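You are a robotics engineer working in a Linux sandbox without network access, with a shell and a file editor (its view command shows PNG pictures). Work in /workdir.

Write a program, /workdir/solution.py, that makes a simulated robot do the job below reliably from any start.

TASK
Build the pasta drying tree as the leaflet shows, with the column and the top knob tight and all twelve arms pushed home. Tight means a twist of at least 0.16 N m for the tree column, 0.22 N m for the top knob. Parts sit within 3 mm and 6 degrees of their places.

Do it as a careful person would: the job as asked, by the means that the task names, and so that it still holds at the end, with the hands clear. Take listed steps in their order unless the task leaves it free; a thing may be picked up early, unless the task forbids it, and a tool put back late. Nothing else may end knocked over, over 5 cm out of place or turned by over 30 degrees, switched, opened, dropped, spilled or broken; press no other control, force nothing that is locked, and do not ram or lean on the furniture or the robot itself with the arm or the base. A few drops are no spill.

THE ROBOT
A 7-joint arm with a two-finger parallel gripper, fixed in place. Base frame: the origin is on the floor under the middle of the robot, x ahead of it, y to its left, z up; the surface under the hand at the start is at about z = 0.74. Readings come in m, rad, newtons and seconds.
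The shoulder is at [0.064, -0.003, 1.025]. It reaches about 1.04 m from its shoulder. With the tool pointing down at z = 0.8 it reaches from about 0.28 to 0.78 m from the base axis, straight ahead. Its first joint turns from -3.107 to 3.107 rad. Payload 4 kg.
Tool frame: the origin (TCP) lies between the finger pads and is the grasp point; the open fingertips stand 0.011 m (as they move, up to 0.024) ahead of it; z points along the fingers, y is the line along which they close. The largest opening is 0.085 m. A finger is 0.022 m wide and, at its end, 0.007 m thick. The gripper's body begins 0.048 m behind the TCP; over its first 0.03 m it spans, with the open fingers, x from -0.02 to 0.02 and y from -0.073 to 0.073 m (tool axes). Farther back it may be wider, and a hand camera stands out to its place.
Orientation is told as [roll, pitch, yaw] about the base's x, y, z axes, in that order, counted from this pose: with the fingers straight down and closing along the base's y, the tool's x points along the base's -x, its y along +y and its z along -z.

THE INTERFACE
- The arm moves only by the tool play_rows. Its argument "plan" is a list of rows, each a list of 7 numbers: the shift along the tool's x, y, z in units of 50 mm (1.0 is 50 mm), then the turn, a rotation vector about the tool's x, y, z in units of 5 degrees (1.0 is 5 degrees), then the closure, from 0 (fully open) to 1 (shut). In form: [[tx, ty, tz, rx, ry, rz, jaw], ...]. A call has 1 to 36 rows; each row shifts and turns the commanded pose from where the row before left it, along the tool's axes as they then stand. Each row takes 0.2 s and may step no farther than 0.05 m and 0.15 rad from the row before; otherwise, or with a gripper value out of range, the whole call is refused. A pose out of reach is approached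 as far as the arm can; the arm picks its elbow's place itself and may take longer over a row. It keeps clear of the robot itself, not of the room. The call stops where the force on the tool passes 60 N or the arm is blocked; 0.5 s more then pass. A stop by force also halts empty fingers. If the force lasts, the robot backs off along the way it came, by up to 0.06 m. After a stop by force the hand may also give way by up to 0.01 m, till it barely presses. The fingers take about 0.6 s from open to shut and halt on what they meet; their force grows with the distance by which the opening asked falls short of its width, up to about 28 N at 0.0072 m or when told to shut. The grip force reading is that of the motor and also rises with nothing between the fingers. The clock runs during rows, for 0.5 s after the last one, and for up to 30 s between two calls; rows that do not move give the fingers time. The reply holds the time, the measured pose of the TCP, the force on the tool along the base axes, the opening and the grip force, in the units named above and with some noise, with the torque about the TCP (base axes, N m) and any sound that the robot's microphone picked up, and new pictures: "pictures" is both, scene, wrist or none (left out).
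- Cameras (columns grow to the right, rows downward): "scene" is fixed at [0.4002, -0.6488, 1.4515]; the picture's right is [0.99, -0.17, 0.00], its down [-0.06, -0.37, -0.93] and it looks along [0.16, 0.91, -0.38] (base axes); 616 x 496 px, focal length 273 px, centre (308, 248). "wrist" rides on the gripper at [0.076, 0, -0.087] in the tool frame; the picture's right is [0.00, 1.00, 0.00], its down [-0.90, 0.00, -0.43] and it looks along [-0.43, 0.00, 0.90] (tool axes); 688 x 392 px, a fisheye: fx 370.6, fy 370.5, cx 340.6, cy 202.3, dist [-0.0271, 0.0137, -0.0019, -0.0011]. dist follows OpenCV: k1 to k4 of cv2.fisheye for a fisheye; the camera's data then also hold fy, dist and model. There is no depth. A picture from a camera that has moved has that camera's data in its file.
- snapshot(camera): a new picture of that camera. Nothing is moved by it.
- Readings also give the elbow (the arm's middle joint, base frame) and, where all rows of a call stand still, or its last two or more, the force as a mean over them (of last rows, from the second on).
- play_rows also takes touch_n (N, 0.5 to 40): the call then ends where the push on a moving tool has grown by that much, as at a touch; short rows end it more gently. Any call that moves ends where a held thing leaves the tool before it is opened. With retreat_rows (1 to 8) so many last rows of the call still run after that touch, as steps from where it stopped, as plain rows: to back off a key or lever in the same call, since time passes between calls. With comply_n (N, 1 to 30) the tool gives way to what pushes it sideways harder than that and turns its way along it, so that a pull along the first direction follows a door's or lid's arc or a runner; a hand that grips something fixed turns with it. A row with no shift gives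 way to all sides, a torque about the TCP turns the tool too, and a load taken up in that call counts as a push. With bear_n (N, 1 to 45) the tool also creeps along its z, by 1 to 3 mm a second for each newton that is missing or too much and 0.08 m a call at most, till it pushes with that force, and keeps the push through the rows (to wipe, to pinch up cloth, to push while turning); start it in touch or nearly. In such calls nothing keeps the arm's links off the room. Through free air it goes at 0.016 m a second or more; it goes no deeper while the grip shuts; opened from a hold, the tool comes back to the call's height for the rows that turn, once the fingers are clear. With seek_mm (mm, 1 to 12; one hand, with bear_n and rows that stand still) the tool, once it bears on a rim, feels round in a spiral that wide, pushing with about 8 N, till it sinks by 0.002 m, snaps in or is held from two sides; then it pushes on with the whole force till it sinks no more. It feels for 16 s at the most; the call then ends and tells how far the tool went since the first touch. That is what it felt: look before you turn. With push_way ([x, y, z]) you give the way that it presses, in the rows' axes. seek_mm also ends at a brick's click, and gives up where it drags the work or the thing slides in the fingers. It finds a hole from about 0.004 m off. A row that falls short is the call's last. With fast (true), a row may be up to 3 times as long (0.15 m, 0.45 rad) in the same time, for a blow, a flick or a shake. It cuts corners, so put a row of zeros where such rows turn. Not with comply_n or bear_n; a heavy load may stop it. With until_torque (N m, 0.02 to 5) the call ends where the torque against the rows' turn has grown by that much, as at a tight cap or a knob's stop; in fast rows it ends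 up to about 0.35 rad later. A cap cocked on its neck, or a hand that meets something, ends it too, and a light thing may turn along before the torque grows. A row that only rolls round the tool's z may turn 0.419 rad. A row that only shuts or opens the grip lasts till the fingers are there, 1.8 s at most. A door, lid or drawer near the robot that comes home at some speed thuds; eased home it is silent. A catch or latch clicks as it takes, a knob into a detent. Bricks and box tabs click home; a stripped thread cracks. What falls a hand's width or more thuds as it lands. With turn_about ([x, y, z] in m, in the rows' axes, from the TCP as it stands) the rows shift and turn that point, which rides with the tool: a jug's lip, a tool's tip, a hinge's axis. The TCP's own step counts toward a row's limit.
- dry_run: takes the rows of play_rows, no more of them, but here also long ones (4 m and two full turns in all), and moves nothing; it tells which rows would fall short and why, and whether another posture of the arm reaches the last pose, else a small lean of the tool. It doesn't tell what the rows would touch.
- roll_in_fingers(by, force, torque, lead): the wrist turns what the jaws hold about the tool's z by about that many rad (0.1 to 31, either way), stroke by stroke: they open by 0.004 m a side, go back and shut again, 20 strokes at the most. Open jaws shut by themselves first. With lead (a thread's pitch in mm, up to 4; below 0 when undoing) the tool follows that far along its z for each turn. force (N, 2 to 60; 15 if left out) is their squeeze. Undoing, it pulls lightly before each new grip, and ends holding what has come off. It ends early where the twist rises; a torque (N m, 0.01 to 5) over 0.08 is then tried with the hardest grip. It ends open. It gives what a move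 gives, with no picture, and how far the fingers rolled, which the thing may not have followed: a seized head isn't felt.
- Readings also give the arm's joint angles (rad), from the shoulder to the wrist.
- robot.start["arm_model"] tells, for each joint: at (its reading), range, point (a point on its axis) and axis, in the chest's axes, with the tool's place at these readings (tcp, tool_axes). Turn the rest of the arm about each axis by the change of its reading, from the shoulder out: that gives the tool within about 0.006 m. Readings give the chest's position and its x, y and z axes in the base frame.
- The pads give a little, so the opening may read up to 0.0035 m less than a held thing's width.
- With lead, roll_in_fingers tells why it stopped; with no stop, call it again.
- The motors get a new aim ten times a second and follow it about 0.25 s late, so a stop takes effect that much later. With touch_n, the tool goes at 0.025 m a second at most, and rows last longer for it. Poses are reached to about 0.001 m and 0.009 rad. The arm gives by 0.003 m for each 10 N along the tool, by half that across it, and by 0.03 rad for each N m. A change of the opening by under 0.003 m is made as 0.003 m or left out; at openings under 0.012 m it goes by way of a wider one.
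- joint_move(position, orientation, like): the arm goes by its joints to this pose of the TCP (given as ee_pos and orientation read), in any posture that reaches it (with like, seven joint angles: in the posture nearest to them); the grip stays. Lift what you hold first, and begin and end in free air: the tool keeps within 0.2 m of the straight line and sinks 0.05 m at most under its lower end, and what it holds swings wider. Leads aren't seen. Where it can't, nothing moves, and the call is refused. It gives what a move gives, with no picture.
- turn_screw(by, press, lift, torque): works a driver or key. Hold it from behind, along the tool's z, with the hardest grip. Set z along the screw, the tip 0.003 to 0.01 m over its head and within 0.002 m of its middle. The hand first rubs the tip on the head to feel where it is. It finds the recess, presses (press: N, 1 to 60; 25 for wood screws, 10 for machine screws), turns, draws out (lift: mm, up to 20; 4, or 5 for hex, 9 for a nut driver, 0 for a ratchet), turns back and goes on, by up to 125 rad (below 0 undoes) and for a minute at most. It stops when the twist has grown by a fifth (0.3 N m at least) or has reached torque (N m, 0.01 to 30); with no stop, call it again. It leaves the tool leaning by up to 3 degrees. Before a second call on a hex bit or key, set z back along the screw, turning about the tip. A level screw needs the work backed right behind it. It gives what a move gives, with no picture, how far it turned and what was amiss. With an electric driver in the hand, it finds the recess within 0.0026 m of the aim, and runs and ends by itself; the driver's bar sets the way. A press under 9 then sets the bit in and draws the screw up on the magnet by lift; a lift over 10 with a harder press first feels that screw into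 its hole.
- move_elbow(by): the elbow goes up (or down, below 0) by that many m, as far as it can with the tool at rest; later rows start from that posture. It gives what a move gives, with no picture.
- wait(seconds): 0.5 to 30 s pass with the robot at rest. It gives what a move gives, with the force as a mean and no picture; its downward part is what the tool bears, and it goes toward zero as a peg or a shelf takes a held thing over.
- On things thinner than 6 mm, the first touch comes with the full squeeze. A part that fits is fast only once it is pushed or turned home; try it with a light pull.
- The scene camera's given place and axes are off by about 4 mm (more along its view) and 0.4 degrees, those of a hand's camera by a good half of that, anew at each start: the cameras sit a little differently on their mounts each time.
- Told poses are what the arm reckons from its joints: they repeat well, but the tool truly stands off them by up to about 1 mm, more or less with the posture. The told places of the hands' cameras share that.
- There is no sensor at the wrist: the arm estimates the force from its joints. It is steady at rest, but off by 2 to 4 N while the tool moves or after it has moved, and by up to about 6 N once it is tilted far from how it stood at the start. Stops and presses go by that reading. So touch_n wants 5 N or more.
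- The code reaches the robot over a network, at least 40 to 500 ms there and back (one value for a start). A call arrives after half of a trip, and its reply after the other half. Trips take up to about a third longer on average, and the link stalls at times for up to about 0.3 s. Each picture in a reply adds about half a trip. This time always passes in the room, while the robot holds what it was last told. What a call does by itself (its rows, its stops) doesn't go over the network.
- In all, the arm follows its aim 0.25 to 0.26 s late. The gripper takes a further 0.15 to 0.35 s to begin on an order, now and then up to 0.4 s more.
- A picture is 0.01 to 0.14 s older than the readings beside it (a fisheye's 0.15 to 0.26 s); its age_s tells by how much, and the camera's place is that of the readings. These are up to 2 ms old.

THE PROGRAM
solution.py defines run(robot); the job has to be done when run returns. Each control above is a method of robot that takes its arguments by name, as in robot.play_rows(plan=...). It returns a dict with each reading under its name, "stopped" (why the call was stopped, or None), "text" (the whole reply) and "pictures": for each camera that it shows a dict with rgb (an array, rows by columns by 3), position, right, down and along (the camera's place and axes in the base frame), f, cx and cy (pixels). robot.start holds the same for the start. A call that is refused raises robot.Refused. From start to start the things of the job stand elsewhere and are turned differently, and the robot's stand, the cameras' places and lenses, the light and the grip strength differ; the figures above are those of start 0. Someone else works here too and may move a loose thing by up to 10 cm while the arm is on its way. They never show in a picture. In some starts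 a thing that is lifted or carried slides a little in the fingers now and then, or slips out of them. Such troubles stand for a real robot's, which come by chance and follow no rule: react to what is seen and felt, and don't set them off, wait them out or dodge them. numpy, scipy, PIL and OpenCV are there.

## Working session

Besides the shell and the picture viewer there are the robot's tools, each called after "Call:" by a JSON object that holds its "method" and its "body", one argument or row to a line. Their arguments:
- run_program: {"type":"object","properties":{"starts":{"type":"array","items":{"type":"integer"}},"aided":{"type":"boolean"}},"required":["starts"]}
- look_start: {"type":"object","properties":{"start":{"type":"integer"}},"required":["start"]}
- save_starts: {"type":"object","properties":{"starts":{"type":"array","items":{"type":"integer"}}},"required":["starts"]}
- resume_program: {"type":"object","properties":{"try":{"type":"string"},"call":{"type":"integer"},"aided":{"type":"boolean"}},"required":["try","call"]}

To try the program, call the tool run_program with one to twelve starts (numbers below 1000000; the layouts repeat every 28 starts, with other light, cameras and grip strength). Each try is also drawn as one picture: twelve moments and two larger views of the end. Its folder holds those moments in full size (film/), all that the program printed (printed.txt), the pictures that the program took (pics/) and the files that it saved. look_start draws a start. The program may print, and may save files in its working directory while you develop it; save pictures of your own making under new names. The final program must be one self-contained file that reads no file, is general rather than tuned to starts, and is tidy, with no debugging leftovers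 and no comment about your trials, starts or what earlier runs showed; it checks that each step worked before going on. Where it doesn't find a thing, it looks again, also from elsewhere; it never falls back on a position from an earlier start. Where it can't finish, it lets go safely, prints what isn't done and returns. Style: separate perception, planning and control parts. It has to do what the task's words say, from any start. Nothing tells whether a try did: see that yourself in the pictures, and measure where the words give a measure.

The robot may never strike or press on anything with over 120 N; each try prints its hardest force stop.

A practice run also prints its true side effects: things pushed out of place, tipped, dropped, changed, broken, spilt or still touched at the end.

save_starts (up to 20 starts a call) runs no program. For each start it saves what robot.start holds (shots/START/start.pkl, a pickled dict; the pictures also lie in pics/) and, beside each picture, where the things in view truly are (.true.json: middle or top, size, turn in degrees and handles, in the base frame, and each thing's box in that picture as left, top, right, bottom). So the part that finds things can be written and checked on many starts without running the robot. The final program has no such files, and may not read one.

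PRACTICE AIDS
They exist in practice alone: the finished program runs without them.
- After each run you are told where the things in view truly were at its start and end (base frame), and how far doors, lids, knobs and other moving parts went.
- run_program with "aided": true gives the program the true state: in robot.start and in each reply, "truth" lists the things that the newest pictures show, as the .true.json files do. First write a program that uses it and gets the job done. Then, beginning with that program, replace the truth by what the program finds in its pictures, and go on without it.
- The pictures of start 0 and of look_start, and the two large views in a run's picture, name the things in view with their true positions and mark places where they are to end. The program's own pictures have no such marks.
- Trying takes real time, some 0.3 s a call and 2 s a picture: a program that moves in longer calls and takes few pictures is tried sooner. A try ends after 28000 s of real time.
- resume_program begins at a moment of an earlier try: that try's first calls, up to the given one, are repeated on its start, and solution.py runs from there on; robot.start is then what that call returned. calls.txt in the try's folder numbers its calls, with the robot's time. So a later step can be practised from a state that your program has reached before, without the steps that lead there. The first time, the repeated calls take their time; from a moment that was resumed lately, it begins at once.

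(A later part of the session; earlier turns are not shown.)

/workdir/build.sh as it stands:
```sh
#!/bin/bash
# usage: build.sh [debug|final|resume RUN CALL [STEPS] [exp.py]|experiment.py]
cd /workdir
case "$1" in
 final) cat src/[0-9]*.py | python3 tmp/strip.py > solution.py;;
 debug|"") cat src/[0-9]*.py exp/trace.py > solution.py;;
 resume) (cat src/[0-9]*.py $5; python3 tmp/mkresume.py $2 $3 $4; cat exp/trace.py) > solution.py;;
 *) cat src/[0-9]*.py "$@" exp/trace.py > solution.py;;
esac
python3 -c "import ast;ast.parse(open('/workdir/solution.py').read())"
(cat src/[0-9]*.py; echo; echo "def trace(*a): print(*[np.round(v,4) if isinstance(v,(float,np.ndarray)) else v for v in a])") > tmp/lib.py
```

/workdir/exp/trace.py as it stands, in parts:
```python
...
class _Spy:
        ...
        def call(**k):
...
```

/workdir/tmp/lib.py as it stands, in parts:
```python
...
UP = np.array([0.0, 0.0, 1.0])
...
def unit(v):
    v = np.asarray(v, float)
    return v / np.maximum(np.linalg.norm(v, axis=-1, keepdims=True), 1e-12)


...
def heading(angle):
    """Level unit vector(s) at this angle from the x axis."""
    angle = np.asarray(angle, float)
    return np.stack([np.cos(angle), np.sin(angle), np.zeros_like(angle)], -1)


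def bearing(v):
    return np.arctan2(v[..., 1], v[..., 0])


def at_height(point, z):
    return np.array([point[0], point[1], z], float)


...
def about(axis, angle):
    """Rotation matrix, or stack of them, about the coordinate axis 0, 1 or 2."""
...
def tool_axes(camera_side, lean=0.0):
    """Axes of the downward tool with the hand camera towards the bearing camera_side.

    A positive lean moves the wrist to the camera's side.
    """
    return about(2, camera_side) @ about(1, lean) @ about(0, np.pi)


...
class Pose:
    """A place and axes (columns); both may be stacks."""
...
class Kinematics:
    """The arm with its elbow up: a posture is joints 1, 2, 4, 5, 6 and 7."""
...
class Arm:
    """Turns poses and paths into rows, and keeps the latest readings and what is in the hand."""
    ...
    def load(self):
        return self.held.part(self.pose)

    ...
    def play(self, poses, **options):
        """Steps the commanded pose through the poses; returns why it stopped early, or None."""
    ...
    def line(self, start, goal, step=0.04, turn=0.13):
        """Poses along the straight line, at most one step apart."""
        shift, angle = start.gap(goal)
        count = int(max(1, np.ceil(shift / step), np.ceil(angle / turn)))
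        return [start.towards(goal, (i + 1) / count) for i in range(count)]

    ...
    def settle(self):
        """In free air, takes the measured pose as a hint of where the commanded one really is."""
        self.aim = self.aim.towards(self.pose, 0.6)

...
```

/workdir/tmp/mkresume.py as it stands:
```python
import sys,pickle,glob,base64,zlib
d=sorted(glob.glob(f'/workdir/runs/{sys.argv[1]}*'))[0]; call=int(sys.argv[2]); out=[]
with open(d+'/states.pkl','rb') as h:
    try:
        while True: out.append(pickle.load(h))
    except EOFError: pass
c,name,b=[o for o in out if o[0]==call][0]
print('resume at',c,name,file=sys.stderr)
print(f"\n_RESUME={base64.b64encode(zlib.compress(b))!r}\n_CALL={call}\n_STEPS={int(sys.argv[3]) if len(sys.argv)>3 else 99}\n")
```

```bash
cd /workdir && cat exp/trace.py | head -70; cat > exp/x_mast.py <<'E'
def run(robot):
    import pickle
    arm = Arm(robot); kin = arm.kin; log = []
    print(robot.start["arm_model"])
    def note(tag, stop):
        r = arm.reply
        log.append((tag, arm.pose.p, arm.pose.R, r["joint angles"], r["elbow"], stop, r["text"]))
        pickle.dump(log, open("mast.pkl", "wb"))
    def pose(b, rng, z, lean=0.0, side=np.pi, roll=0.0):
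        b = np.radians(b)
        return Pose(at_height(kin.shoulder + rng * heading(b), z), tool_axes(b + side, lean) @ about(2, side + roll))
    def go(tag, *a, up=False, **k):
        goal = pose(*a, **k)
        stop = arm.play(arm.line(arm.aim, goal, 0.03) + [goal]); arm.settle()
        short = "out of reach" in arm.reply["text"]
        note((tag, a, k), stop or short)
        if up:
            arm.call("move_elbow", by=0.3); arm.settle(); note((tag + " up", a, k), None)
        return stop or short
    def arc(tag, first, last, rng, z, **k):
        done = []
        for b in range(first, last + 1, 5):
            if rng * np.cos(np.radians(b)) + 0.064 < -0.41 or go(tag, b, rng, z, **k): break
            done.append(b)
        for b in done[::-2] + [first]:
            go(tag + " back", b, rng, z, up=True, **k)
    go("in", 75, 0.45, 1.0); go("in", 85, 0.45, 0.83, up=True)
    arc("r45", 85, 160, 0.45, 0.83)
    arc("r35", 85, 160, 0.36, 0.83)
    arc("r52", 85, 160, 0.52, 0.83)
    go("in", 100, 0.5, 0.83); go("in", 118, 0.5, 0.83)
    arc("r62", 118, 160, 0.62, 0.83)
    arc("r72", 118, 160, 0.72, 0.83)
    go("in", 118, 0.5, 0.83); go("in", 100, 0.5, 0.83); go("in", 90, 0.5, 0.83)
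    arc("lean in", 90, 160, 0.52, 0.83, lean=0.6)
    go("in", 90, 0.48, 0.83)
    arc("lean right", 90, 160, 0.48, 0.83, lean=0.7, side=-np.pi / 2)
    go("in", 85, 0.45, 0.83); go("in", 85, 0.45, 1.1)
    arc("high", 85, 160, 0.45, 1.1)
    arc("high near", 85, 160, 0.36, 1.1)
E
./build.sh exp/x_mast.py
```

```text
import os, pickle, io, sys, time as _time
np.set_printoptions(precision=4, suppress=True, linewidth=250)
_S = dict(robot=None, calls=0, time=0, truth=None, job=None, cpu=0.0, last=None)
class _P(pickle.Pickler):
    def persistent_id(s, o):
        if isinstance(o, type) and globals().get(o.__name__) is o and o.__module__ == Pose.__module__: return ('c', o.__name__)
        if isinstance(o, Kind) and globals().get(o.name.upper()) is o: return ('c', o.name.upper())
def _state():
    j = _S['job']
    if j is None: return None
    b = io.BytesIO(); e = j.eyes
    _P(b).dump(dict(scene=e.scene, camera=e.camera, kin=e.kin, bearings=e.bearings, held=e.arm.held, aim=e.arm.aim, closure=e.arm.closure, left=len(j.left), sweeps=e.sweeps))
    return b.getvalue()
def trace(*a):
    def f(v):
        if isinstance(v, (float, np.floating)): return f"{v:.2f}"
        if isinstance(v, np.ndarray): return str(np.round(v, 4 if np.abs(v).max() < 1.3 and a[0] in ('refit', 'tree', 'rolled') else 1))
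        return str(v)[:600]
    with open('trace.txt', 'a') as o: o.write(f"[{_S['calls']} {_S['time']:.0f}s c{_S['cpu']:.0f}] " + ' '.join(map(f, a)) + '\n')
    if a[0] in ('STEP', 'TROUBLE'):
        with open('states.pkl', 'ab') as o: pickle.dump((_S['calls'], str(a[1]), _state()), o)
class _Spy:
    def __init__(s, r): s.r = r; s.start = r.start; s.Refused = r.Refused
    def __getattr__(s, n):
        def call(**k):
            before = _state() if k.get('pictures') else None
            if _S['last'] is not None: _S['cpu'] += _time.process_time() - _S['last']
            r = getattr(s.r, n)(**k); _S['calls'] += 1; _S['time'] = r['time']
            if r.get('truth'): _S.setdefault('recent', []).append(r['truth'])
            odd = [l.split(';')[0] for l in r['text'].split('\n') if l.split(':')[0] not in ('time','ee_pos','orientation','force','ft_torque','width','grip_force','joint angles','elbow','chest position','chest axes','truth','mean force','joints allow a turn about the tool\'s z of') and not l.startswith('picture') and l.strip() and not (n == 'roll_in_fingers' and l.split(':')[0] in ('fingers rolled', 'strokes')) and not (n == 'move_elbow' and l.startswith('out of reach')) and 'torque grew' not in l and 'changed by as much' not in l]
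            if odd: trace('   !', n, ' | '.join(odd))
            with open('calls.pkl', 'ab') as o:
                pickle.dump(dict(n=n, i=_S['calls'], k={a: b for a, b in k.items() if a != 'plan'}, rows=len(k.get('plan', ())), r={a: b for a, b in r.items() if a != 'pictures'}, state=before, pic={a: b for a, b in r['pictures']['wrist'].items() if a != 'rgb'} if r.get('pictures') else None), o)
            _S['last'] = _time.process_time()
            return r
        return call
_init = Job.__init__
def _new(self, robot):
    st = None
    if '_RESUME' in globals():
        import base64, zlib
        class _U(pickle.Unpickler):
            def persistent_load(s, pid): return globals()[pid[1]]
        st = _U(io.BytesIO(zlib.decompress(base64.b64decode(_RESUME)))).load()
        Kinematics.__init__ = lambda k, start: k.__dict__.update(st['kin'].__dict__)
    _init(self, robot); _S['job'] = self
    if st:
        self.scene.__dict__.update(st['scene'].__dict__)
        self.eyes.camera, self.eyes.bearings, self.eyes.sweeps = st['camera'], st['bearings'], st['sweeps']
        self.arm.held, self.arm.aim, self.arm.closure = st['held'], st['aim'], st['closure']
        self.left = self.left[-st['left']:][:_STEPS]; _S['calls'] = _CALL
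Job.__init__ = _new
_run = run
def run(robot):
    _run(_Spy(robot))
```

Call:
{"method": "run_program", "body": {
  "starts": [16],
  "aided": true
}}

```text
start 16: the program ran to its end; ended at 291 s after 223 calls; force stops 0; side effects: none; picture: runs/049_start16/film.png
truly, at the start (base frame, m): marble base middle [0.111, 0.317, 0.759], turned -129.0 degrees; arm hub middle [-0.255, 0.381, 0.754], turned -114.0 degrees; tree spacer middle [0.21, 0.516, 0.75], turned -28.0 degrees; drying arm middle [-0.068, 0.516, 0.746], turned -87.0 degrees; drying arm middle [0.054, 0.487, 0.746], turned 13.0 degrees; drying arm middle [-0.234, 0.52, 0.762], turned 94.0 degrees; drying arm middle [-0.392, 0.442, 0.746], turned 166.0 degrees; arm hub middle [-0.363, 0.347, 0.754], turned 35.0 degrees; tree spacer middle [0.596, 0.275, 0.75], turned 45.0 degrees; drying arm middle [-0.148, 0.525, 0.762], turned 94.0 degrees; drying arm middle [-0.387, 0.577, 0.746], turned -115.0 degrees; drying arm middle [0.42, 0.497, 0.752], turned -175.0 degrees; drying arm middle [0.379, 0.348, 0.746], turned -174.0 degrees; arm hub middle [-0.079, 0.375, 0.754], turned 121.0 degrees; tree spacer middle [0.564, 0.354, 0.75], turned 5.0 degrees; drying arm middle [0.222, 0.629, 0.746], turned 156.0 degrees
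truly, at the end (base frame, m): marble base middle [0.111, 0.317, 0.759], turned -129.0 degrees; arm hub middle [-0.255, 0.381, 0.754], turned -114.0 degrees; tree spacer middle [0.21, 0.516, 0.75], turned -28.0 degrees; drying arm middle [-0.075, 0.516, 0.746], turned -86.0 degrees; drying arm middle [0.054, 0.487, 0.746], turned 13.0 degrees; drying arm middle [-0.234, 0.519, 0.762], turned 94.0 degrees; drying arm middle [-0.392, 0.442, 0.746], turned 166.0 degrees; arm hub middle [-0.363, 0.347, 0.754], turned 35.0 degrees; tree spacer middle [0.596, 0.275, 0.75], turned 45.0 degrees; drying arm middle [-0.165, 0.544, 0.767], turned 64.0 degrees; drying arm middle [-0.387, 0.577, 0.746], turned -115.0 degrees; drying arm middle [0.42, 0.497, 0.752], turned -175.0 degrees; drying arm middle [0.379, 0.348, 0.746], turned -174.0 degrees; arm hub middle [-0.079, 0.375, 0.754], turned 121.0 degrees; tree spacer middle [0.564, 0.354, 0.75], turned 5.0 degrees; drying arm middle [0.222, 0.629, 0.746], turned 156.0 degrees
{'at': [1.20515, 0.3098, 0.00367, 1.48353, -0.0014, 1.34844, 1.94028], 'range': [[-3.05433, 3.05433], [-2.19911, 2.19911], [-3.05433, 3.05433], [0.03491, 2.53073], [-3.05433, 3.05433], [-2.04204, 2.04204], [-3.05433, 3.05433]], 'point': [[0.06, 0.0, -0.1284], [0.065, -0.0019, 0.0], [0.0939, 0.0557, 0.2004], [0.1109, 0.1179, 0.4007], [0.1783, 0.3098, 0.3547], [0.2155, 0.4062, 0.3313], [0.2152, 0.4062, 0.1639]], 'axis': [[0.0, 0.0, 1.0], [-0.9339, 0.3576, 0.0], [-0.109, -0.2847, -0.9524], [-0.9327, 0.3608, -0.0011], [-0.3521, -0.9096, 0.2207], [-0.9325, 0.3611, 0.0003], [0.0003, 0.0001, 1.0]], 'slides': [False, False, False, False, False, False, False], 'tcp': [0.2152, 0.4062, 0.0218], 'tool_axes': [[-1.0, 0.0, 0.0003], [0.0, 1.0, -0.0001], [-0.0003, -0.0001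, -1.0]]}
```

```bash
cd /workdir/tmp && cat > t_m3.py <<'E'
from rundbg import *
log=pickle.load(open('/workdir/runs/049_start16/mast.pkl','rb'))
st=pickle.load(open('/workdir/shots/0/start.pkl','rb')); kin=Kinematics(st)
S=kin.shoulder=np.array([0.06,0,1.0248]); M=np.array([-0.055,0.169,0])
print(kin.shoulder,kin.upper,kin.fore,kin.hand)
def segd(a,b):
    a,b=a[:2],b[:2]; t=np.clip((M[:2]-a)@(b-a)/((b-a)@(b-a)),0,1); return np.linalg.norm(a+t*(b-a)-M[:2])
def swivel(W,E):
    u=unit(W-S); up=unit(UP-u*u[2]); right=np.cross(u,up); e=E-S
    return np.arctan2(e@right,e@up)
if __name__=='__main__':
 for tag,p,R,q,E,stop,text in log:
    E=np.array(E); W=p-kin.hand*R[:,2]
    why=[l[41:110] for l in text.split('\n') if 'out of reach' in l] if 'up' not in tag[0] else ''
    if 'back' in tag[0] and 'up' not in tag[0]: continue
    print(f"{tag[0]:16s}{tag[1][0]:4d} wb{np.degrees(bearing(W-S)):4.0f} psi{np.degrees(swivel(W,E)):4.0f} eb{np.degrees(bearing(E-S)):4.0f} ez{E[2]:.2f} d {segd(S,E)*1e3:3.0f} {segd(E,W)*1e3:3.0f}",np.round(q,2),why or '')
E
python3 t_m3.py | cut -c1-170
```

```text
[0.06   0.     1.0248] 0.4207774471142673 0.31447311490809515 0.3095026494232319
in                75 wb  75 psi  -6 eb  85 ez1.42 d 129 129 [ 1.52  0.38  0.3   1.55 -0.12  1.23  0.11] 
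in                85 wb  85 psi  -6 eb  92 ez1.37 d 109 128 [ 1.62  0.6   0.22  1.8  -0.18  0.75  0.17] 
in up             85 wb  85 psi  -6 eb  92 ez1.37 d 110 129 [ 1.62  0.61  0.22  1.8  -0.18  0.75  0.17] 
r45               85 wb  85 psi  -6 eb  92 ez1.37 d 109 128 [ 1.63  0.6   0.22  1.81 -0.18  0.75  0.16] 
r45               90 wb  90 psi  -5 eb  96 ez1.37 d  97 113 [ 1.7   0.6   0.19  1.81 -0.16  0.74  0.14] 
r45               95 wb  95 psi  -4 eb 100 ez1.37 d  84 100 [ 1.76  0.6   0.16  1.8  -0.13  0.74  0.12] 
r45              100 wb 100 psi   1 eb  98 ez1.37 d  89 104 [ 1.74  0.6  -0.    1.8   0.    0.74  0.  ] 
r45              105 wb 105 psi   5 eb  99 ez1.37 d  87 102 [ 1.75  0.61 -0.11  1.8   0.09  0.74 -0.08] 
r45              110 wb 110 psi   9 eb 100 ez1.37 d  84 101 [ 1.77  0.62 -0.22  1.8   0.19  0.74 -0.17] 
r45              115 wb 115 psi  12 eb 101 ez1.37 d  81 100 [ 1.78  0.63 -0.33  1.79  0.28  0.76 -0.25] 
r45              120 wb 120 psi  17 eb 102 ez1.36 d  79 102 [ 1.8   0.65 -0.44  1.79  0.37  0.78 -0.34] 
r45              125 wb 125 psi  21 eb 103 ez1.35 d  75 103 [ 1.82  0.68 -0.55  1.78  0.47  0.81 -0.41] 
r45              130 wb 130 psi  24 eb 105 ez1.35 d  66 100 [ 1.86  0.7  -0.63  1.78  0.54  0.83 -0.48] 
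r45              135 wb 135 psi  27 eb 108 ez1.34 d  58 100 [ 1.9   0.73 -0.7   1.78  0.6   0.86 -0.53] 
r45              140 wb 140 psi  31 eb 110 ez1.33 d  49 100 [ 1.95  0.76 -0.78  1.78  0.66  0.89 -0.58] 
r45              145 wb 145 psi  42 eb 109 ez1.30 d  53 126 [ 1.93  0.86 -1.    1.78  0.85  1.   -0.74] 
r45              150 wb 149 psi  61 eb 108 ez1.24 d  58 162 [ 1.91  1.06 -1.31  1.78  1.1   1.24 -0.94] ["m can: row 2 (row 2: the arm would meet the robot's body; short 
r45 back up      145 wb 145 psi  42 eb 109 ez1.30 d  55 127 [ 1.92  0.87 -1.01  1.78  0.87  1.02 -0.76] 
r45 back up      135 wb 135 psi  31 eb 105 ez1.33 d  66 111 [ 1.86  0.76 -0.78  1.78  0.66  0.89 -0.58] 
r45 back up      125 wb 125 psi  24 eb 100 ez1.35 d  84 116 [ 1.77  0.7  -0.63  1.78  0.55  0.83 -0.49] 
r45 back up      115 wb 115 psi  19 eb  95 ez1.36 d 101 128 [ 1.68  0.66 -0.49  1.78  0.41  0.8  -0.36] 
r45 back up      105 wb 105 psi  11 eb  92 ez1.37 d 109 131 [ 1.63  0.63 -0.3   1.79  0.25  0.77 -0.22] 
r45 back up       95 wb  95 psi  10 eb  83 ez1.37 d 134 160 [ 1.48  0.62 -0.26  1.8   0.22  0.75 -0.2 ] 
r45 back up       85 wb  85 psi   9 eb  75 ez1.37 d 154 189 [ 1.34  0.62 -0.22  1.79  0.19  0.75 -0.18] 
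r45 back up       85 wb  85 psi   9 eb  75 ez1.37 d 154 189 [ 1.34  0.62 -0.22  1.79  0.19  0.76 -0.18] 
r35               85 wb  85 psi   7 eb  74 ez1.40 d 157 168 [ 1.32  0.47 -0.21  2.09  0.16  0.58 -0.16] 
r35               90 wb  90 psi   7 eb  78 ez1.40 d 147 154 [ 1.4   0.48 -0.23  2.1   0.18  0.58 -0.18] 
r35               95 wb  95 psi   8 eb  82 ez1.40 d 137 140 [ 1.46  0.48 -0.25  2.09  0.2   0.6  -0.2 ] 
r35              100 wb 100 psi   9 eb  86 ez1.40 d 125 125 [ 1.54  0.48 -0.28  2.09  0.22  0.6  -0.22] 
r35              105 wb 105 psi   9 eb  90 ez1.40 d 114 111 [ 1.61  0.48 -0.3   2.09  0.24  0.6  -0.24] 
r35              110 wb 110 psi  12 eb  91 ez1.39 d 112 105 [ 1.62  0.5  -0.4   2.09  0.33  0.61 -0.32] 
r35              115 wb 115 psi  17 eb  91 ez1.39 d 113 101 [ 1.61  0.53 -0.53  2.08  0.44  0.64 -0.44] 
r35              120 wb 120 psi  21 eb  90 ez1.38 d 114  98 [ 1.61  0.56 -0.67  2.08  0.56  0.68 -0.56] 
r35              125 wb 125 psi  25 eb  91 ez1.37 d 111  94 [ 1.63  0.6  -0.77  2.08  0.65  0.72 -0.65] 
r35              130 wb 130 psi  30 eb  93 ez1.36 d 106  91 [ 1.66  0.64 -0.87  2.08  0.74  0.76 -0.73] 
r35              135 wb 135 psi  33 eb  96 ez1.35 d  98  88 [ 1.7   0.68 -0.95  2.08  0.79  0.8  -0.78] 
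r35              140 wb 140 psi  38 eb  98 ez1.34 d  91  90 [ 1.74  0.73 -1.04  2.07  0.87  0.86 -0.86] 
r35              145 wb 145 psi  40 eb 102 ez1.33 d  77  89 [ 1.81  0.76 -1.08  2.07  0.9   0.88 -0.89] 
r35              150 wb 150 psi  44 eb 105 ez1.32 d  67  93 [ 1.87  0.8  -1.15  2.07  0.95  0.94 -0.94] 
r35              155 wb 155 psi  50 eb 108 ez1.30 d  57 104 [ 1.92  0.88 -1.25  2.07  1.02  1.03 -1.01] 
r35              160 wb 155 psi  50 eb 108 ez1.30 d  56 104 [ 1.92  0.88 -1.25  2.07  1.02  1.03 -1.01] ["m can: row 1 (row 1: the arm would meet the robot's body; short 
r35 back up      155 wb 155 psi  50 eb 109 ez1.30 d  55 103 [ 1.92  0.87 -1.25  2.08  1.03  1.02 -1.02] 
r35 back up      145 wb 145 psi  41 eb 102 ez1.33 d  78  90 [ 1.8   0.77 -1.1   2.07  0.91  0.9  -0.9 ] 
r35 back up      135 wb 135 psi  34 eb  95 ez1.35 d 100  91 [ 1.69  0.69 -0.97  2.08  0.81  0.82 -0.81] 
r35 back up      125 wb 125 psi  26 eb  91 ez1.37 d 112  96 [ 1.62  0.61 -0.79  2.08  0.66  0.72 -0.66] 
r35 back up      115 wb 115 psi  21 eb  86 ez1.38 d 127 113 [ 1.53  0.56 -0.66  2.08  0.55  0.68 -0.55] 
r35 back up      105 wb 105 psi  16 eb  81 ez1.39 d 139 134 [ 1.45  0.52 -0.51  2.08  0.42  0.64 -0.41] 
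r35 back up       95 wb  95 psi   9 eb  81 ez1.40 d 139 143 [ 1.45  0.48 -0.27  2.09  0.23  0.6  -0.22] 
r35 back up       85 wb  85 psi   7 eb  73 ez1.40 d 159 170 [ 1.31  0.48 -0.23  2.09  0.19  0.6  -0.19] 
r35 back up       85 wb  85 psi   7 eb  73 ez1.40 d 159 170 [ 1.31  0.48 -0.23  2.09  0.19  0.6  -0.19] 
r52               85 wb  85 psi   9 eb  77 ez1.34 d 151 208 [ 1.36  0.74 -0.21  1.54  0.18  0.88 -0.14] 
r52               90 wb  90 psi  10 eb  81 ez1.34 d 140 193 [ 1.43  0.74 -0.23  1.53  0.19  0.9  -0.15] 
r52               95 wb  95 psi  11 eb  85 ez1.34 d 129 180 [ 1.5   0.74 -0.25  1.54  0.21  0.88 -0.17] 
r52              100 wb 100 psi  12 eb  90 ez1.34 d 116 164 [ 1.58  0.74 -0.27  1.53  0.23  0.9  -0.18] 
r52              105 wb 105 psi  13 eb  94 ez1.34 d 104 150 [ 1.66  0.75 -0.29  1.54  0.25  0.9  -0.2 ] 
r52              110 wb 110 psi  14 eb  98 ez1.33 d  90 136 [ 1.74  0.75 -0.31  1.54  0.27  0.9  -0.21] 
r52              115 wb 115 psi  15 eb 102 ez1.33 d  76 123 [ 1.81  0.75 -0.33  1.53  0.29  0.9  -0.23] 
r52              120 wb 120 psi  15 eb 107 ez1.33 d  61 111 [ 1.88  0.76 -0.35  1.53  0.3   0.9  -0.24] 
r52              125 wb 125 psi  16 eb 111 ez1.33 d  46 101 [ 1.96  0.76 -0.37  1.53  0.32  0.91 -0.26] 
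r52              130 wb 130 psi  24 eb 110 ez1.32 d  49 112 [ 1.95  0.8  -0.55  1.53  0.48  0.95 -0.38] 
r52              135 wb 135 psi  34 eb 109 ez1.30 d  53 133 [ 1.93  0.87 -0.77  1.52  0.67  1.03 -0.51] 
r52              140 wb 140 psi  48 eb 108 ez1.26 d  58 164 [ 1.91  1.   -1.04  1.52  0.9   1.17 -0.67] 
r52              145 wb 144 psi  73 eb 107 ez1.17 d  61 204 [ 1.89  1.24 -1.44  1.52  1.23  1.47 -0.86] ["m can: row 2 (row 2: the arm would meet the robot's body; short 
r52 back up      140 wb 139 psi  48 eb 108 ez1.26 d  59 162 [ 1.9   0.98 -1.02  1.52  0.89  1.15 -0.67] 
r52 back up      130 wb 130 psi  27 eb 108 ez1.31 d  56 123 [ 1.91  0.82 -0.62  1.52  0.55  0.97 -0.43] 
r52 back up      120 wb 120 psi  13 eb 109 ez1.33 d  55 105 [ 1.92  0.75 -0.3   1.54  0.26  0.9  -0.2 ] 
r52 back up      110 wb 110 psi  12 eb 100 ez1.33 d  86 130 [ 1.76  0.74 -0.27  1.54  0.23  0.89 -0.18] 
r52 back up      100 wb 100 psi  11 eb  91 ez1.34 d 113 159 [ 1.6   0.74 -0.23  1.54  0.2   0.89 -0.16] 
r52 back up       90 wb  90 psi   9 eb  82 ez1.34 d 137 189 [ 1.45  0.74 -0.2   1.54  0.17  0.88 -0.13] 
r52 back up       85 wb  85 psi   8 eb  78 ez1.34 d 148 204 [ 1.38  0.74 -0.18  1.53  0.16  0.9  -0.13] 
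in               100 wb 100 psi  10 eb  91 ez1.35 d 112 150 [ 1.61  0.7  -0.22  1.61  0.19  0.85 -0.16] 
in               118 wb 118 psi  13 eb 106 ez1.34 d  65 103 [ 1.87  0.71 -0.3   1.61  0.26  0.86 -0.21] 
r62              118 wb 118 psi  18 eb 108 ez1.27 d  56 157 [ 1.91  0.96 -0.34  1.09  0.31  1.14 -0.18] 
r62              123 wb 123 psi  28 eb 108 ez1.25 d  56 165 [ 1.91  1.   -0.56  1.08  0.5   1.18 -0.29] 
r62              128 wb 128 psi  43 eb 108 ez1.23 d  58 182 [ 1.9   1.08 -0.83  1.08  0.75  1.27 -0.41] 
r62              133 wb 133 psi  72 eb 107 ez1.15 d  61 215 [ 1.89  1.28 -1.34  1.07  1.21  1.52 -0.6 ] 
r62              138 wb 133 psi  72 eb 107 ez1.15 d  60 215 [ 1.89  1.28 -1.34  1.07  1.2   1.52 -0.6 ] ["m can: row 1 (row 1: the arm would meet the robot's body; short 
r62 back up      133 wb 133 psi  72 eb 107 ez1.15 d  61 215 [ 1.89  1.28 -1.34  1.06  1.21  1.52 -0.58] 
r62 back up      123 wb 123 psi  33 eb 106 ez1.25 d  63 176 [ 1.87  1.03 -0.65  1.07  0.58  1.22 -0.32] 
r62 back up      118 wb 118 psi  20 eb 108 ez1.27 d  59 160 [ 1.89  0.97 -0.38  1.08  0.33  1.15 -0.19] 
r72              118 wb 118 psi  58 eb 107 ez1.14 d  60 218 [ 1.89  1.31 -1.    0.48  0.96  1.56 -0.24] ["m can: row 4 (row 4: the arm would meet the robot's body; short 
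r72 back up      118 wb 118 psi  58 eb 107 ez1.14 d  59 218 [ 1.9   1.31 -1.    0.48  0.96  1.56 -0.24] 
in               118 wb 118 psi  50 eb  83 ez1.26 d 134 218 [ 1.48  0.99 -1.09  1.6   0.94  1.16 -0.73] 
in               100 wb 100 psi  48 eb  66 ez1.27 d 174 273 [ 1.18  0.97 -1.06  1.59  0.91  1.14 -0.7 ] 
in                90 wb  90 psi  47 eb  56 ez1.27 d 189 305 [ 1.01  0.96 -1.04  1.6   0.9   1.12 -0.71] 
lean in           90 wb  90 psi  33 eb  55 ez1.33 d 192 212 [ 0.98  0.78 -0.85  2.16  2.05  0.57 -1.85] 
lean in           95 wb  95 psi  35 eb  59 ez1.32 d 186 194 [ 1.05  0.79 -0.88  2.16  2.04  0.6  -1.84] 
lean in          100 wb 100 psi  35 eb  64 ez1.32 d 178 178 [ 1.14  0.8  -0.89  2.16  2.04  0.61 -1.83] 
lean in          105 wb 105 psi  37 eb  67 ez1.32 d 171 166 [ 1.2   0.81 -0.92  2.16  2.03  0.62 -1.82] 
lean in          110 wb 110 psi  37 eb  72 ez1.32 d 162 152 [ 1.28  0.82 -0.93  2.17  2.04  0.63 -1.82] 
lean in          115 wb 115 psi  39 eb  76 ez1.31 d 152 141 [ 1.36  0.83 -0.95  2.17  2.04  0.66 -1.81] 
lean in          120 wb 120 psi  38 eb  81 ez1.31 d 139 132 [ 1.45  0.83 -0.95  2.16  2.01  0.65 -1.79] 
lean in          125 wb 125 psi  40 eb  86 ez1.31 d 127 123 [ 1.52  0.85 -0.98  2.17  2.02  0.68 -1.78] 
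lean in          130 wb 130 psi  41 eb  90 ez1.30 d 114 117 [ 1.6   0.86 -1.    2.16  2.01  0.7  -1.77] 
lean in          135 wb 135 psi  41 eb  95 ez1.30 d 100 112 [ 1.69  0.86 -1.    2.16  2.01  0.7  -1.77] 
lean in          140 wb 140 psi  43 eb 100 ez1.30 d  85 109 [ 1.76  0.88 -1.02  2.17  2.01  0.72 -1.76] 
lean in          145 wb 145 psi  44 eb 104 ez1.29 d  71 108 [ 1.84  0.89 -1.04  2.16  2.    0.74 -1.75] 
lean in          150 wb 150 psi  44 eb 109 ez1.29 d  55 107 [ 1.92  0.89 -1.04  2.16  2.    0.74 -1.74] 
lean in          155 wb 154 psi  59 eb 107 ez1.23 d  59 126 [ 1.9   1.08 -1.28  2.16  1.97  0.97 -1.6 ] ["m can: row 2 (row 2: the arm would meet the robot's body; short 
lean in back up  150 wb 149 psi  42 eb 109 ez1.30 d  54 105 [ 1.92  0.88 -1.02  2.16  2.    0.71 -1.75] 
lean in back up  140 wb 140 psi  32 eb 105 ez1.33 d  67  94 [ 1.86  0.77 -0.83  2.16  2.06  0.56 -1.87] 
lean in back up  130 wb 130 psi  28 eb  98 ez1.34 d  89 101 [ 1.74  0.73 -0.75  2.17  2.1   0.5  -1.94] 
lean in back up  120 wb 120 psi  19 eb  96 ez1.36 d  96 106 [ 1.7   0.66 -0.54  2.18  2.27  0.39 -2.17] 
lean in back up  110 wb 110 psi  14 eb  92 ez1.37 d 108 122 [ 1.64  0.62 -0.38  2.17  2.42  0.3  -2.35] 
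lean in back up  100 wb 100 psi   6 eb  92 ez1.38 d 109 124 [ 1.63  0.58 -0.16  2.18  2.81  0.23 -2.78] 
lean in back up   90 wb  90 psi  10 eb  77 ez1.37 d 150 178 [ 1.37  0.6  -0.27  2.18  2.58  0.26 -2.52] 
lean in back up   90 wb  90 psi  10 eb  78 ez1.37 d 148 176 [ 1.38  0.6  -0.26  2.18  2.57  0.26 -2.52] 
in                90 wb  90 psi  63 eb  50 ez1.22 d 196 314 [ 0.91  1.11 -1.32  1.67  1.12  1.29 -0.88] 
lean right        90 wb  68 psi  87 eb  30 ez1.06 d 204 429 [ 0.56  1.49 -1.56  1.56  0.87  1.23 -0.43] 
lean right        95 wb  72 psi  88 eb  35 ez1.06 d 204 413 [ 0.64  1.5  -1.56  1.56  0.87  1.23 -0.43] 
lean right       100 wb  77 psi  87 eb  40 ez1.07 d 203 394 [ 0.73  1.49 -1.55  1.56  0.86  1.22 -0.42] 
lean right       105 wb  82 psi  87 eb  45 ez1.06 d 201 377 [ 0.82  1.49 -1.55  1.56  0.86  1.22 -0.42] 
lean right       110 wb  87 psi  88 eb  50 ez1.06 d 197 360 [ 0.9   1.5  -1.56  1.56  0.87  1.22 -0.43] 
lean right       115 wb  92 psi  87 eb  55 ez1.07 d 191 343 [ 0.99  1.49 -1.55  1.56  0.85  1.22 -0.41] 
lean right       120 wb  98 psi  87 eb  60 ez1.06 d 183 326 [ 1.08  1.49 -1.56  1.56  0.87  1.23 -0.42] 
lean right       125 wb 102 psi  87 eb  65 ez1.06 d 175 311 [ 1.17  1.49 -1.56  1.56  0.87  1.22 -0.43] 
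lean right       130 wb 107 psi  86 eb  70 ez1.07 d 165 296 [ 1.25  1.49 -1.55  1.56  0.86  1.22 -0.42] 
lean right       135 wb 112 psi  87 eb  75 ez1.06 d 154 282 [ 1.34  1.49 -1.56  1.56  0.87  1.22 -0.42] 
lean right       140 wb 117 psi  87 eb  80 ez1.07 d 142 270 [ 1.42  1.49 -1.55  1.56  0.86  1.21 -0.42] 
lean right       145 wb 122 psi  87 eb  85 ez1.07 d 129 258 [ 1.52  1.49 -1.55  1.56  0.86  1.22 -0.42] 
lean right       150 wb 127 psi  87 eb  90 ez1.06 d 115 247 [ 1.6   1.49 -1.56  1.57  0.87  1.22 -0.43] 
lean right       155 wb 132 psi  86 eb  95 ez1.07 d  99 238 [ 1.69  1.48 -1.54  1.56  0.85  1.22 -0.42] 
lean right       160 wb 138 psi  86 eb 100 ez1.07 d  83 231 [ 1.78  1.48 -1.55  1.56  0.85  1.22 -0.42] 
lean right back up 160 wb 137 psi  49 eb 107 ez1.22 d  61 189 [ 1.89  1.1  -0.97  1.56  0.19  0.96  0.11] 
lean right back up 150 wb 127 psi  29 eb 106 ez1.27 d  65 161 [ 1.87  0.95 -0.62  1.57 -0.22  0.96  0.45] 
lean right back up 140 wb 117 psi  10 eb 109 ez1.30 d  53 131 [ 1.92  0.86 -0.21  1.58 -0.57  1.06  0.74] 
lean right back up 130 wb 107 psi   8 eb 101 ez1.30 d  81 152 [ 1.78  0.85 -0.16  1.58 -0.6   1.08  0.76] 
lean right back up 120 wb  98 psi   6 eb  93 ez1.30 d 107 177 [ 1.64  0.85 -0.11  1.58 -0.64  1.1   0.79] 
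lean right back up 110 wb  87 psi   5 eb  83 ez1.30 d 134 209 [ 1.47  0.85 -0.08  1.59 -0.66  1.11  0.81] 
lean right back up 100 wb  77 psi   2 eb  75 ez1.30 d 154 236 [ 1.33  0.84 -0.02  1.59 -0.7   1.13  0.83] 
lean right back up  90 wb  67 psi   0 eb  67 ez1.30 d 171 265 [ 1.19  0.84  0.03  1.59 -0.73  1.15  0.86] 
lean right back up  90 wb  67 psi   0 eb  67 ez1.30 d 171 265 [ 1.19  0.84  0.03  1.59 -0.73  1.15  0.86] 
in                85 wb  85 psi -12 eb  99 ez1.36 d  88 109 [ 1.74  0.62  0.4   1.8  -0.33  0.78  0.3 ] 
in                85 wb  85 psi  -4 eb  92 ez1.42 d 116 114 [ 1.64  0.32  0.24  1.29 -0.08  1.53  0.07] 
high              85 wb  85 psi  -4 eb  92 ez1.42 d 116 114 [ 1.64  0.32  0.24  1.3  -0.07  1.52  0.07] 
high              90 wb  90 psi  -1 eb  93 ez1.42 d 114 109 [ 1.66  0.32  0.13  1.29 -0.04  1.52  0.04] 
high              95 wb  95 psi   1 eb  93 ez1.42 d 113 104 [ 1.66  0.33  0.02  1.29 -0.    1.52  0.  ] 
high             100 wb  96 psi   1 eb  94 ez1.42 d 111 100 [ 1.68  0.32  0.    1.29 -0.    1.52  0.  ] ["m can: row 1 (row 1: the arm would meet the robot's body; short 
high back up      95 wb  95 psi   1 eb  93 ez1.42 d 113 104 [ 1.66  0.33  0.01  1.28 -0.    1.53  0.01] 
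high back up      85 wb  85 psi  -0 eb  85 ez1.42 d 130 129 [ 1.53  0.33  0.07  1.29 -0.02  1.53  0.02] 
high back up      85 wb  85 psi  -0 eb  85 ez1.42 d 130 129 [ 1.53  0.33  0.07  1.29 -0.02  1.53  0.02] 
high near         85 wb  85 psi   4 eb  63 ez1.44 d 186 142 [ 1.2   0.12 -0.32  1.56  0.04  1.46 -0.04] 
high near         90 wb  90 psi   5 eb  65 ez1.44 d 183 128 [ 1.25  0.13 -0.36  1.55  0.04  1.46 -0.05] 
high near         95 wb  95 psi  10 eb  52 ez1.44 d 194 125 [ 1.01  0.17 -0.76  1.55  0.12  1.47 -0.13] 
high near        100 wb 100 psi  15 eb  50 ez1.44 d 197 118 [ 0.96  0.21 -0.96  1.54  0.18  1.48 -0.18] 
high near        105 wb 105 psi  19 eb  50 ez1.43 d 196 108 [ 0.97  0.25 -1.1   1.54  0.22  1.49 -0.24] 
high near        110 wb 110 psi  22 eb  53 ez1.43 d 194  97 [ 1.    0.28 -1.2   1.54  0.27  1.5  -0.29] 
high near        115 wb 115 psi  24 eb  56 ez1.43 d 190  84 [ 1.06  0.3  -1.26  1.54  0.29  1.5  -0.31] 
high near        120 wb 120 psi  31 eb  60 ez1.42 d 184  77 [ 1.11  0.37 -1.38  1.54  0.36  1.53 -0.4 ] 
high near        125 wb 125 psi  45 eb  65 ez1.39 d 176  86 [ 1.18  0.52 -1.59  1.54  0.52  1.61 -0.58] 
high near        130 wb 130 psi  52 eb  71 ez1.38 d 164  82 [ 1.29  0.59 -1.68  1.54  0.59  1.66 -0.66] 
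high near        135 wb 135 psi  58 eb  77 ez1.36 d 150  81 [ 1.4   0.65 -1.75  1.54  0.65  1.71 -0.74] 
high near        140 wb 140 psi  64 eb  83 ez1.35 d 134  82 [ 1.51  0.71 -1.82  1.54  0.7   1.75 -0.8 ] 
high near        145 wb 145 psi  70 eb  90 ez1.33 d 114  85 [ 1.62  0.77 -1.88  1.54  0.75  1.81 -0.87] 
high near        150 wb 150 psi  73 eb  96 ez1.32 d  96  86 [ 1.73  0.8  -1.91  1.54  0.78  1.84 -0.91] 
high near        155 wb 155 psi  76 eb 103 ez1.31 d  76  91 [ 1.83  0.83 -1.95  1.54  0.8   1.87 -0.94] 
high near        160 wb 158 psi  75 eb 105 ez1.32 d  67  87 [ 1.88  0.82 -1.94  1.54  0.8   1.86 -0.93] ["m can: row 2 (row 2: the arm would meet the robot's body; short 
high near back up 155 wb 154 psi  75 eb 101 ez1.31 d  80  89 [ 1.81  0.83 -1.94  1.54  0.79  1.86 -0.93] 
high near back up 145 wb 145 psi  69 eb  90 ez1.33 d 114  85 [ 1.62  0.77 -1.88  1.54  0.75  1.81 -0.87] 
high near back up 135 wb 135 psi  58 eb  77 ez1.36 d 150  82 [ 1.4   0.66 -1.76  1.54  0.65  1.72 -0.74] 
high near back up 125 wb 125 psi  45 eb  65 ez1.39 d 176  85 [ 1.19  0.52 -1.6   1.54  0.52  1.61 -0.58] 
high near back up 115 wb 115 psi  32 eb  54 ez1.42 d 192  96 [ 1.02  0.38 -1.4   1.54  0.38  1.54 -0.41] 
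high near back up 105 wb 105 psi  25 eb  46 ez1.43 d 200 120 [ 0.88  0.31 -1.28  1.54  0.3   1.51 -0.32] 
high near back up  95 wb  95 psi  17 eb  43 ez1.44 d 202 139 [ 0.84  0.23 -1.02  1.54  0.2   1.49 -0.21] 
high near back up  85 wb  85 psi   3 eb  67 ez1.44 d 183 139 [ 1.29  0.12 -0.22  1.56  0.02  1.46 -0.02] 
high near back up  85 wb  85 psi   3 eb  67 ez1.44 d 183 139 [ 1.29  0.12 -0.22  1.56  0.02  1.46 -0.03] 
```

```bash
cd /workdir; ls; wc -l src/*.py; cat build.sh; ls runs | tail -20
```

```text
build.sh
exp
pics
runs
shots
solution.py
src
start0
tmp
    95 src/00_head.py
   254 src/10_geometry.py
   468 src/20_views.py
   329 src/30_finding.py
   200 src/40_planning.py
   395 src/50_grasps.py
   159 src/60_control.py
   279 src/70_looking.py
   364 src/80_hands.py
   173 src/90_job.py
  2716 total
#!/bin/bash
# usage: build.sh [debug|final|resume RUN CALL [STEPS] [exp.py]|experiment.py]
cd /workdir
case "$1" in
 final) cat src/[0-9]*.py | python3 tmp/strip.py > solution.py;;
 debug|"") cat src/[0-9]*.py exp/trace.py > solution.py;;
 resume) (cat src/[0-9]*.py $5; python3 tmp/mkresume.py $2 $3 $4; cat exp/trace.py) > solution.py;;
 *) cat src/[0-9]*.py "$@" exp/trace.py > solution.py;;
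esac
python3 -c "import ast;ast.parse(open('/workdir/solution.py').read())"
(cat src/[0-9]*.py; echo; echo "def trace(*a): print(*[np.round(v,4) if isinstance(v,(float,np.ndarray)) else v for v in a])") > tmp/lib.py
040_start0
041_start0
041_start1
041_start2
041_start3
042_start4
042_start5
043_start3
043_start5
044_start31
044_start33
045_start6
045_start8
046_start10
046_start8
047_start14
047_start15
048_start16
048_start17
049_start16
```

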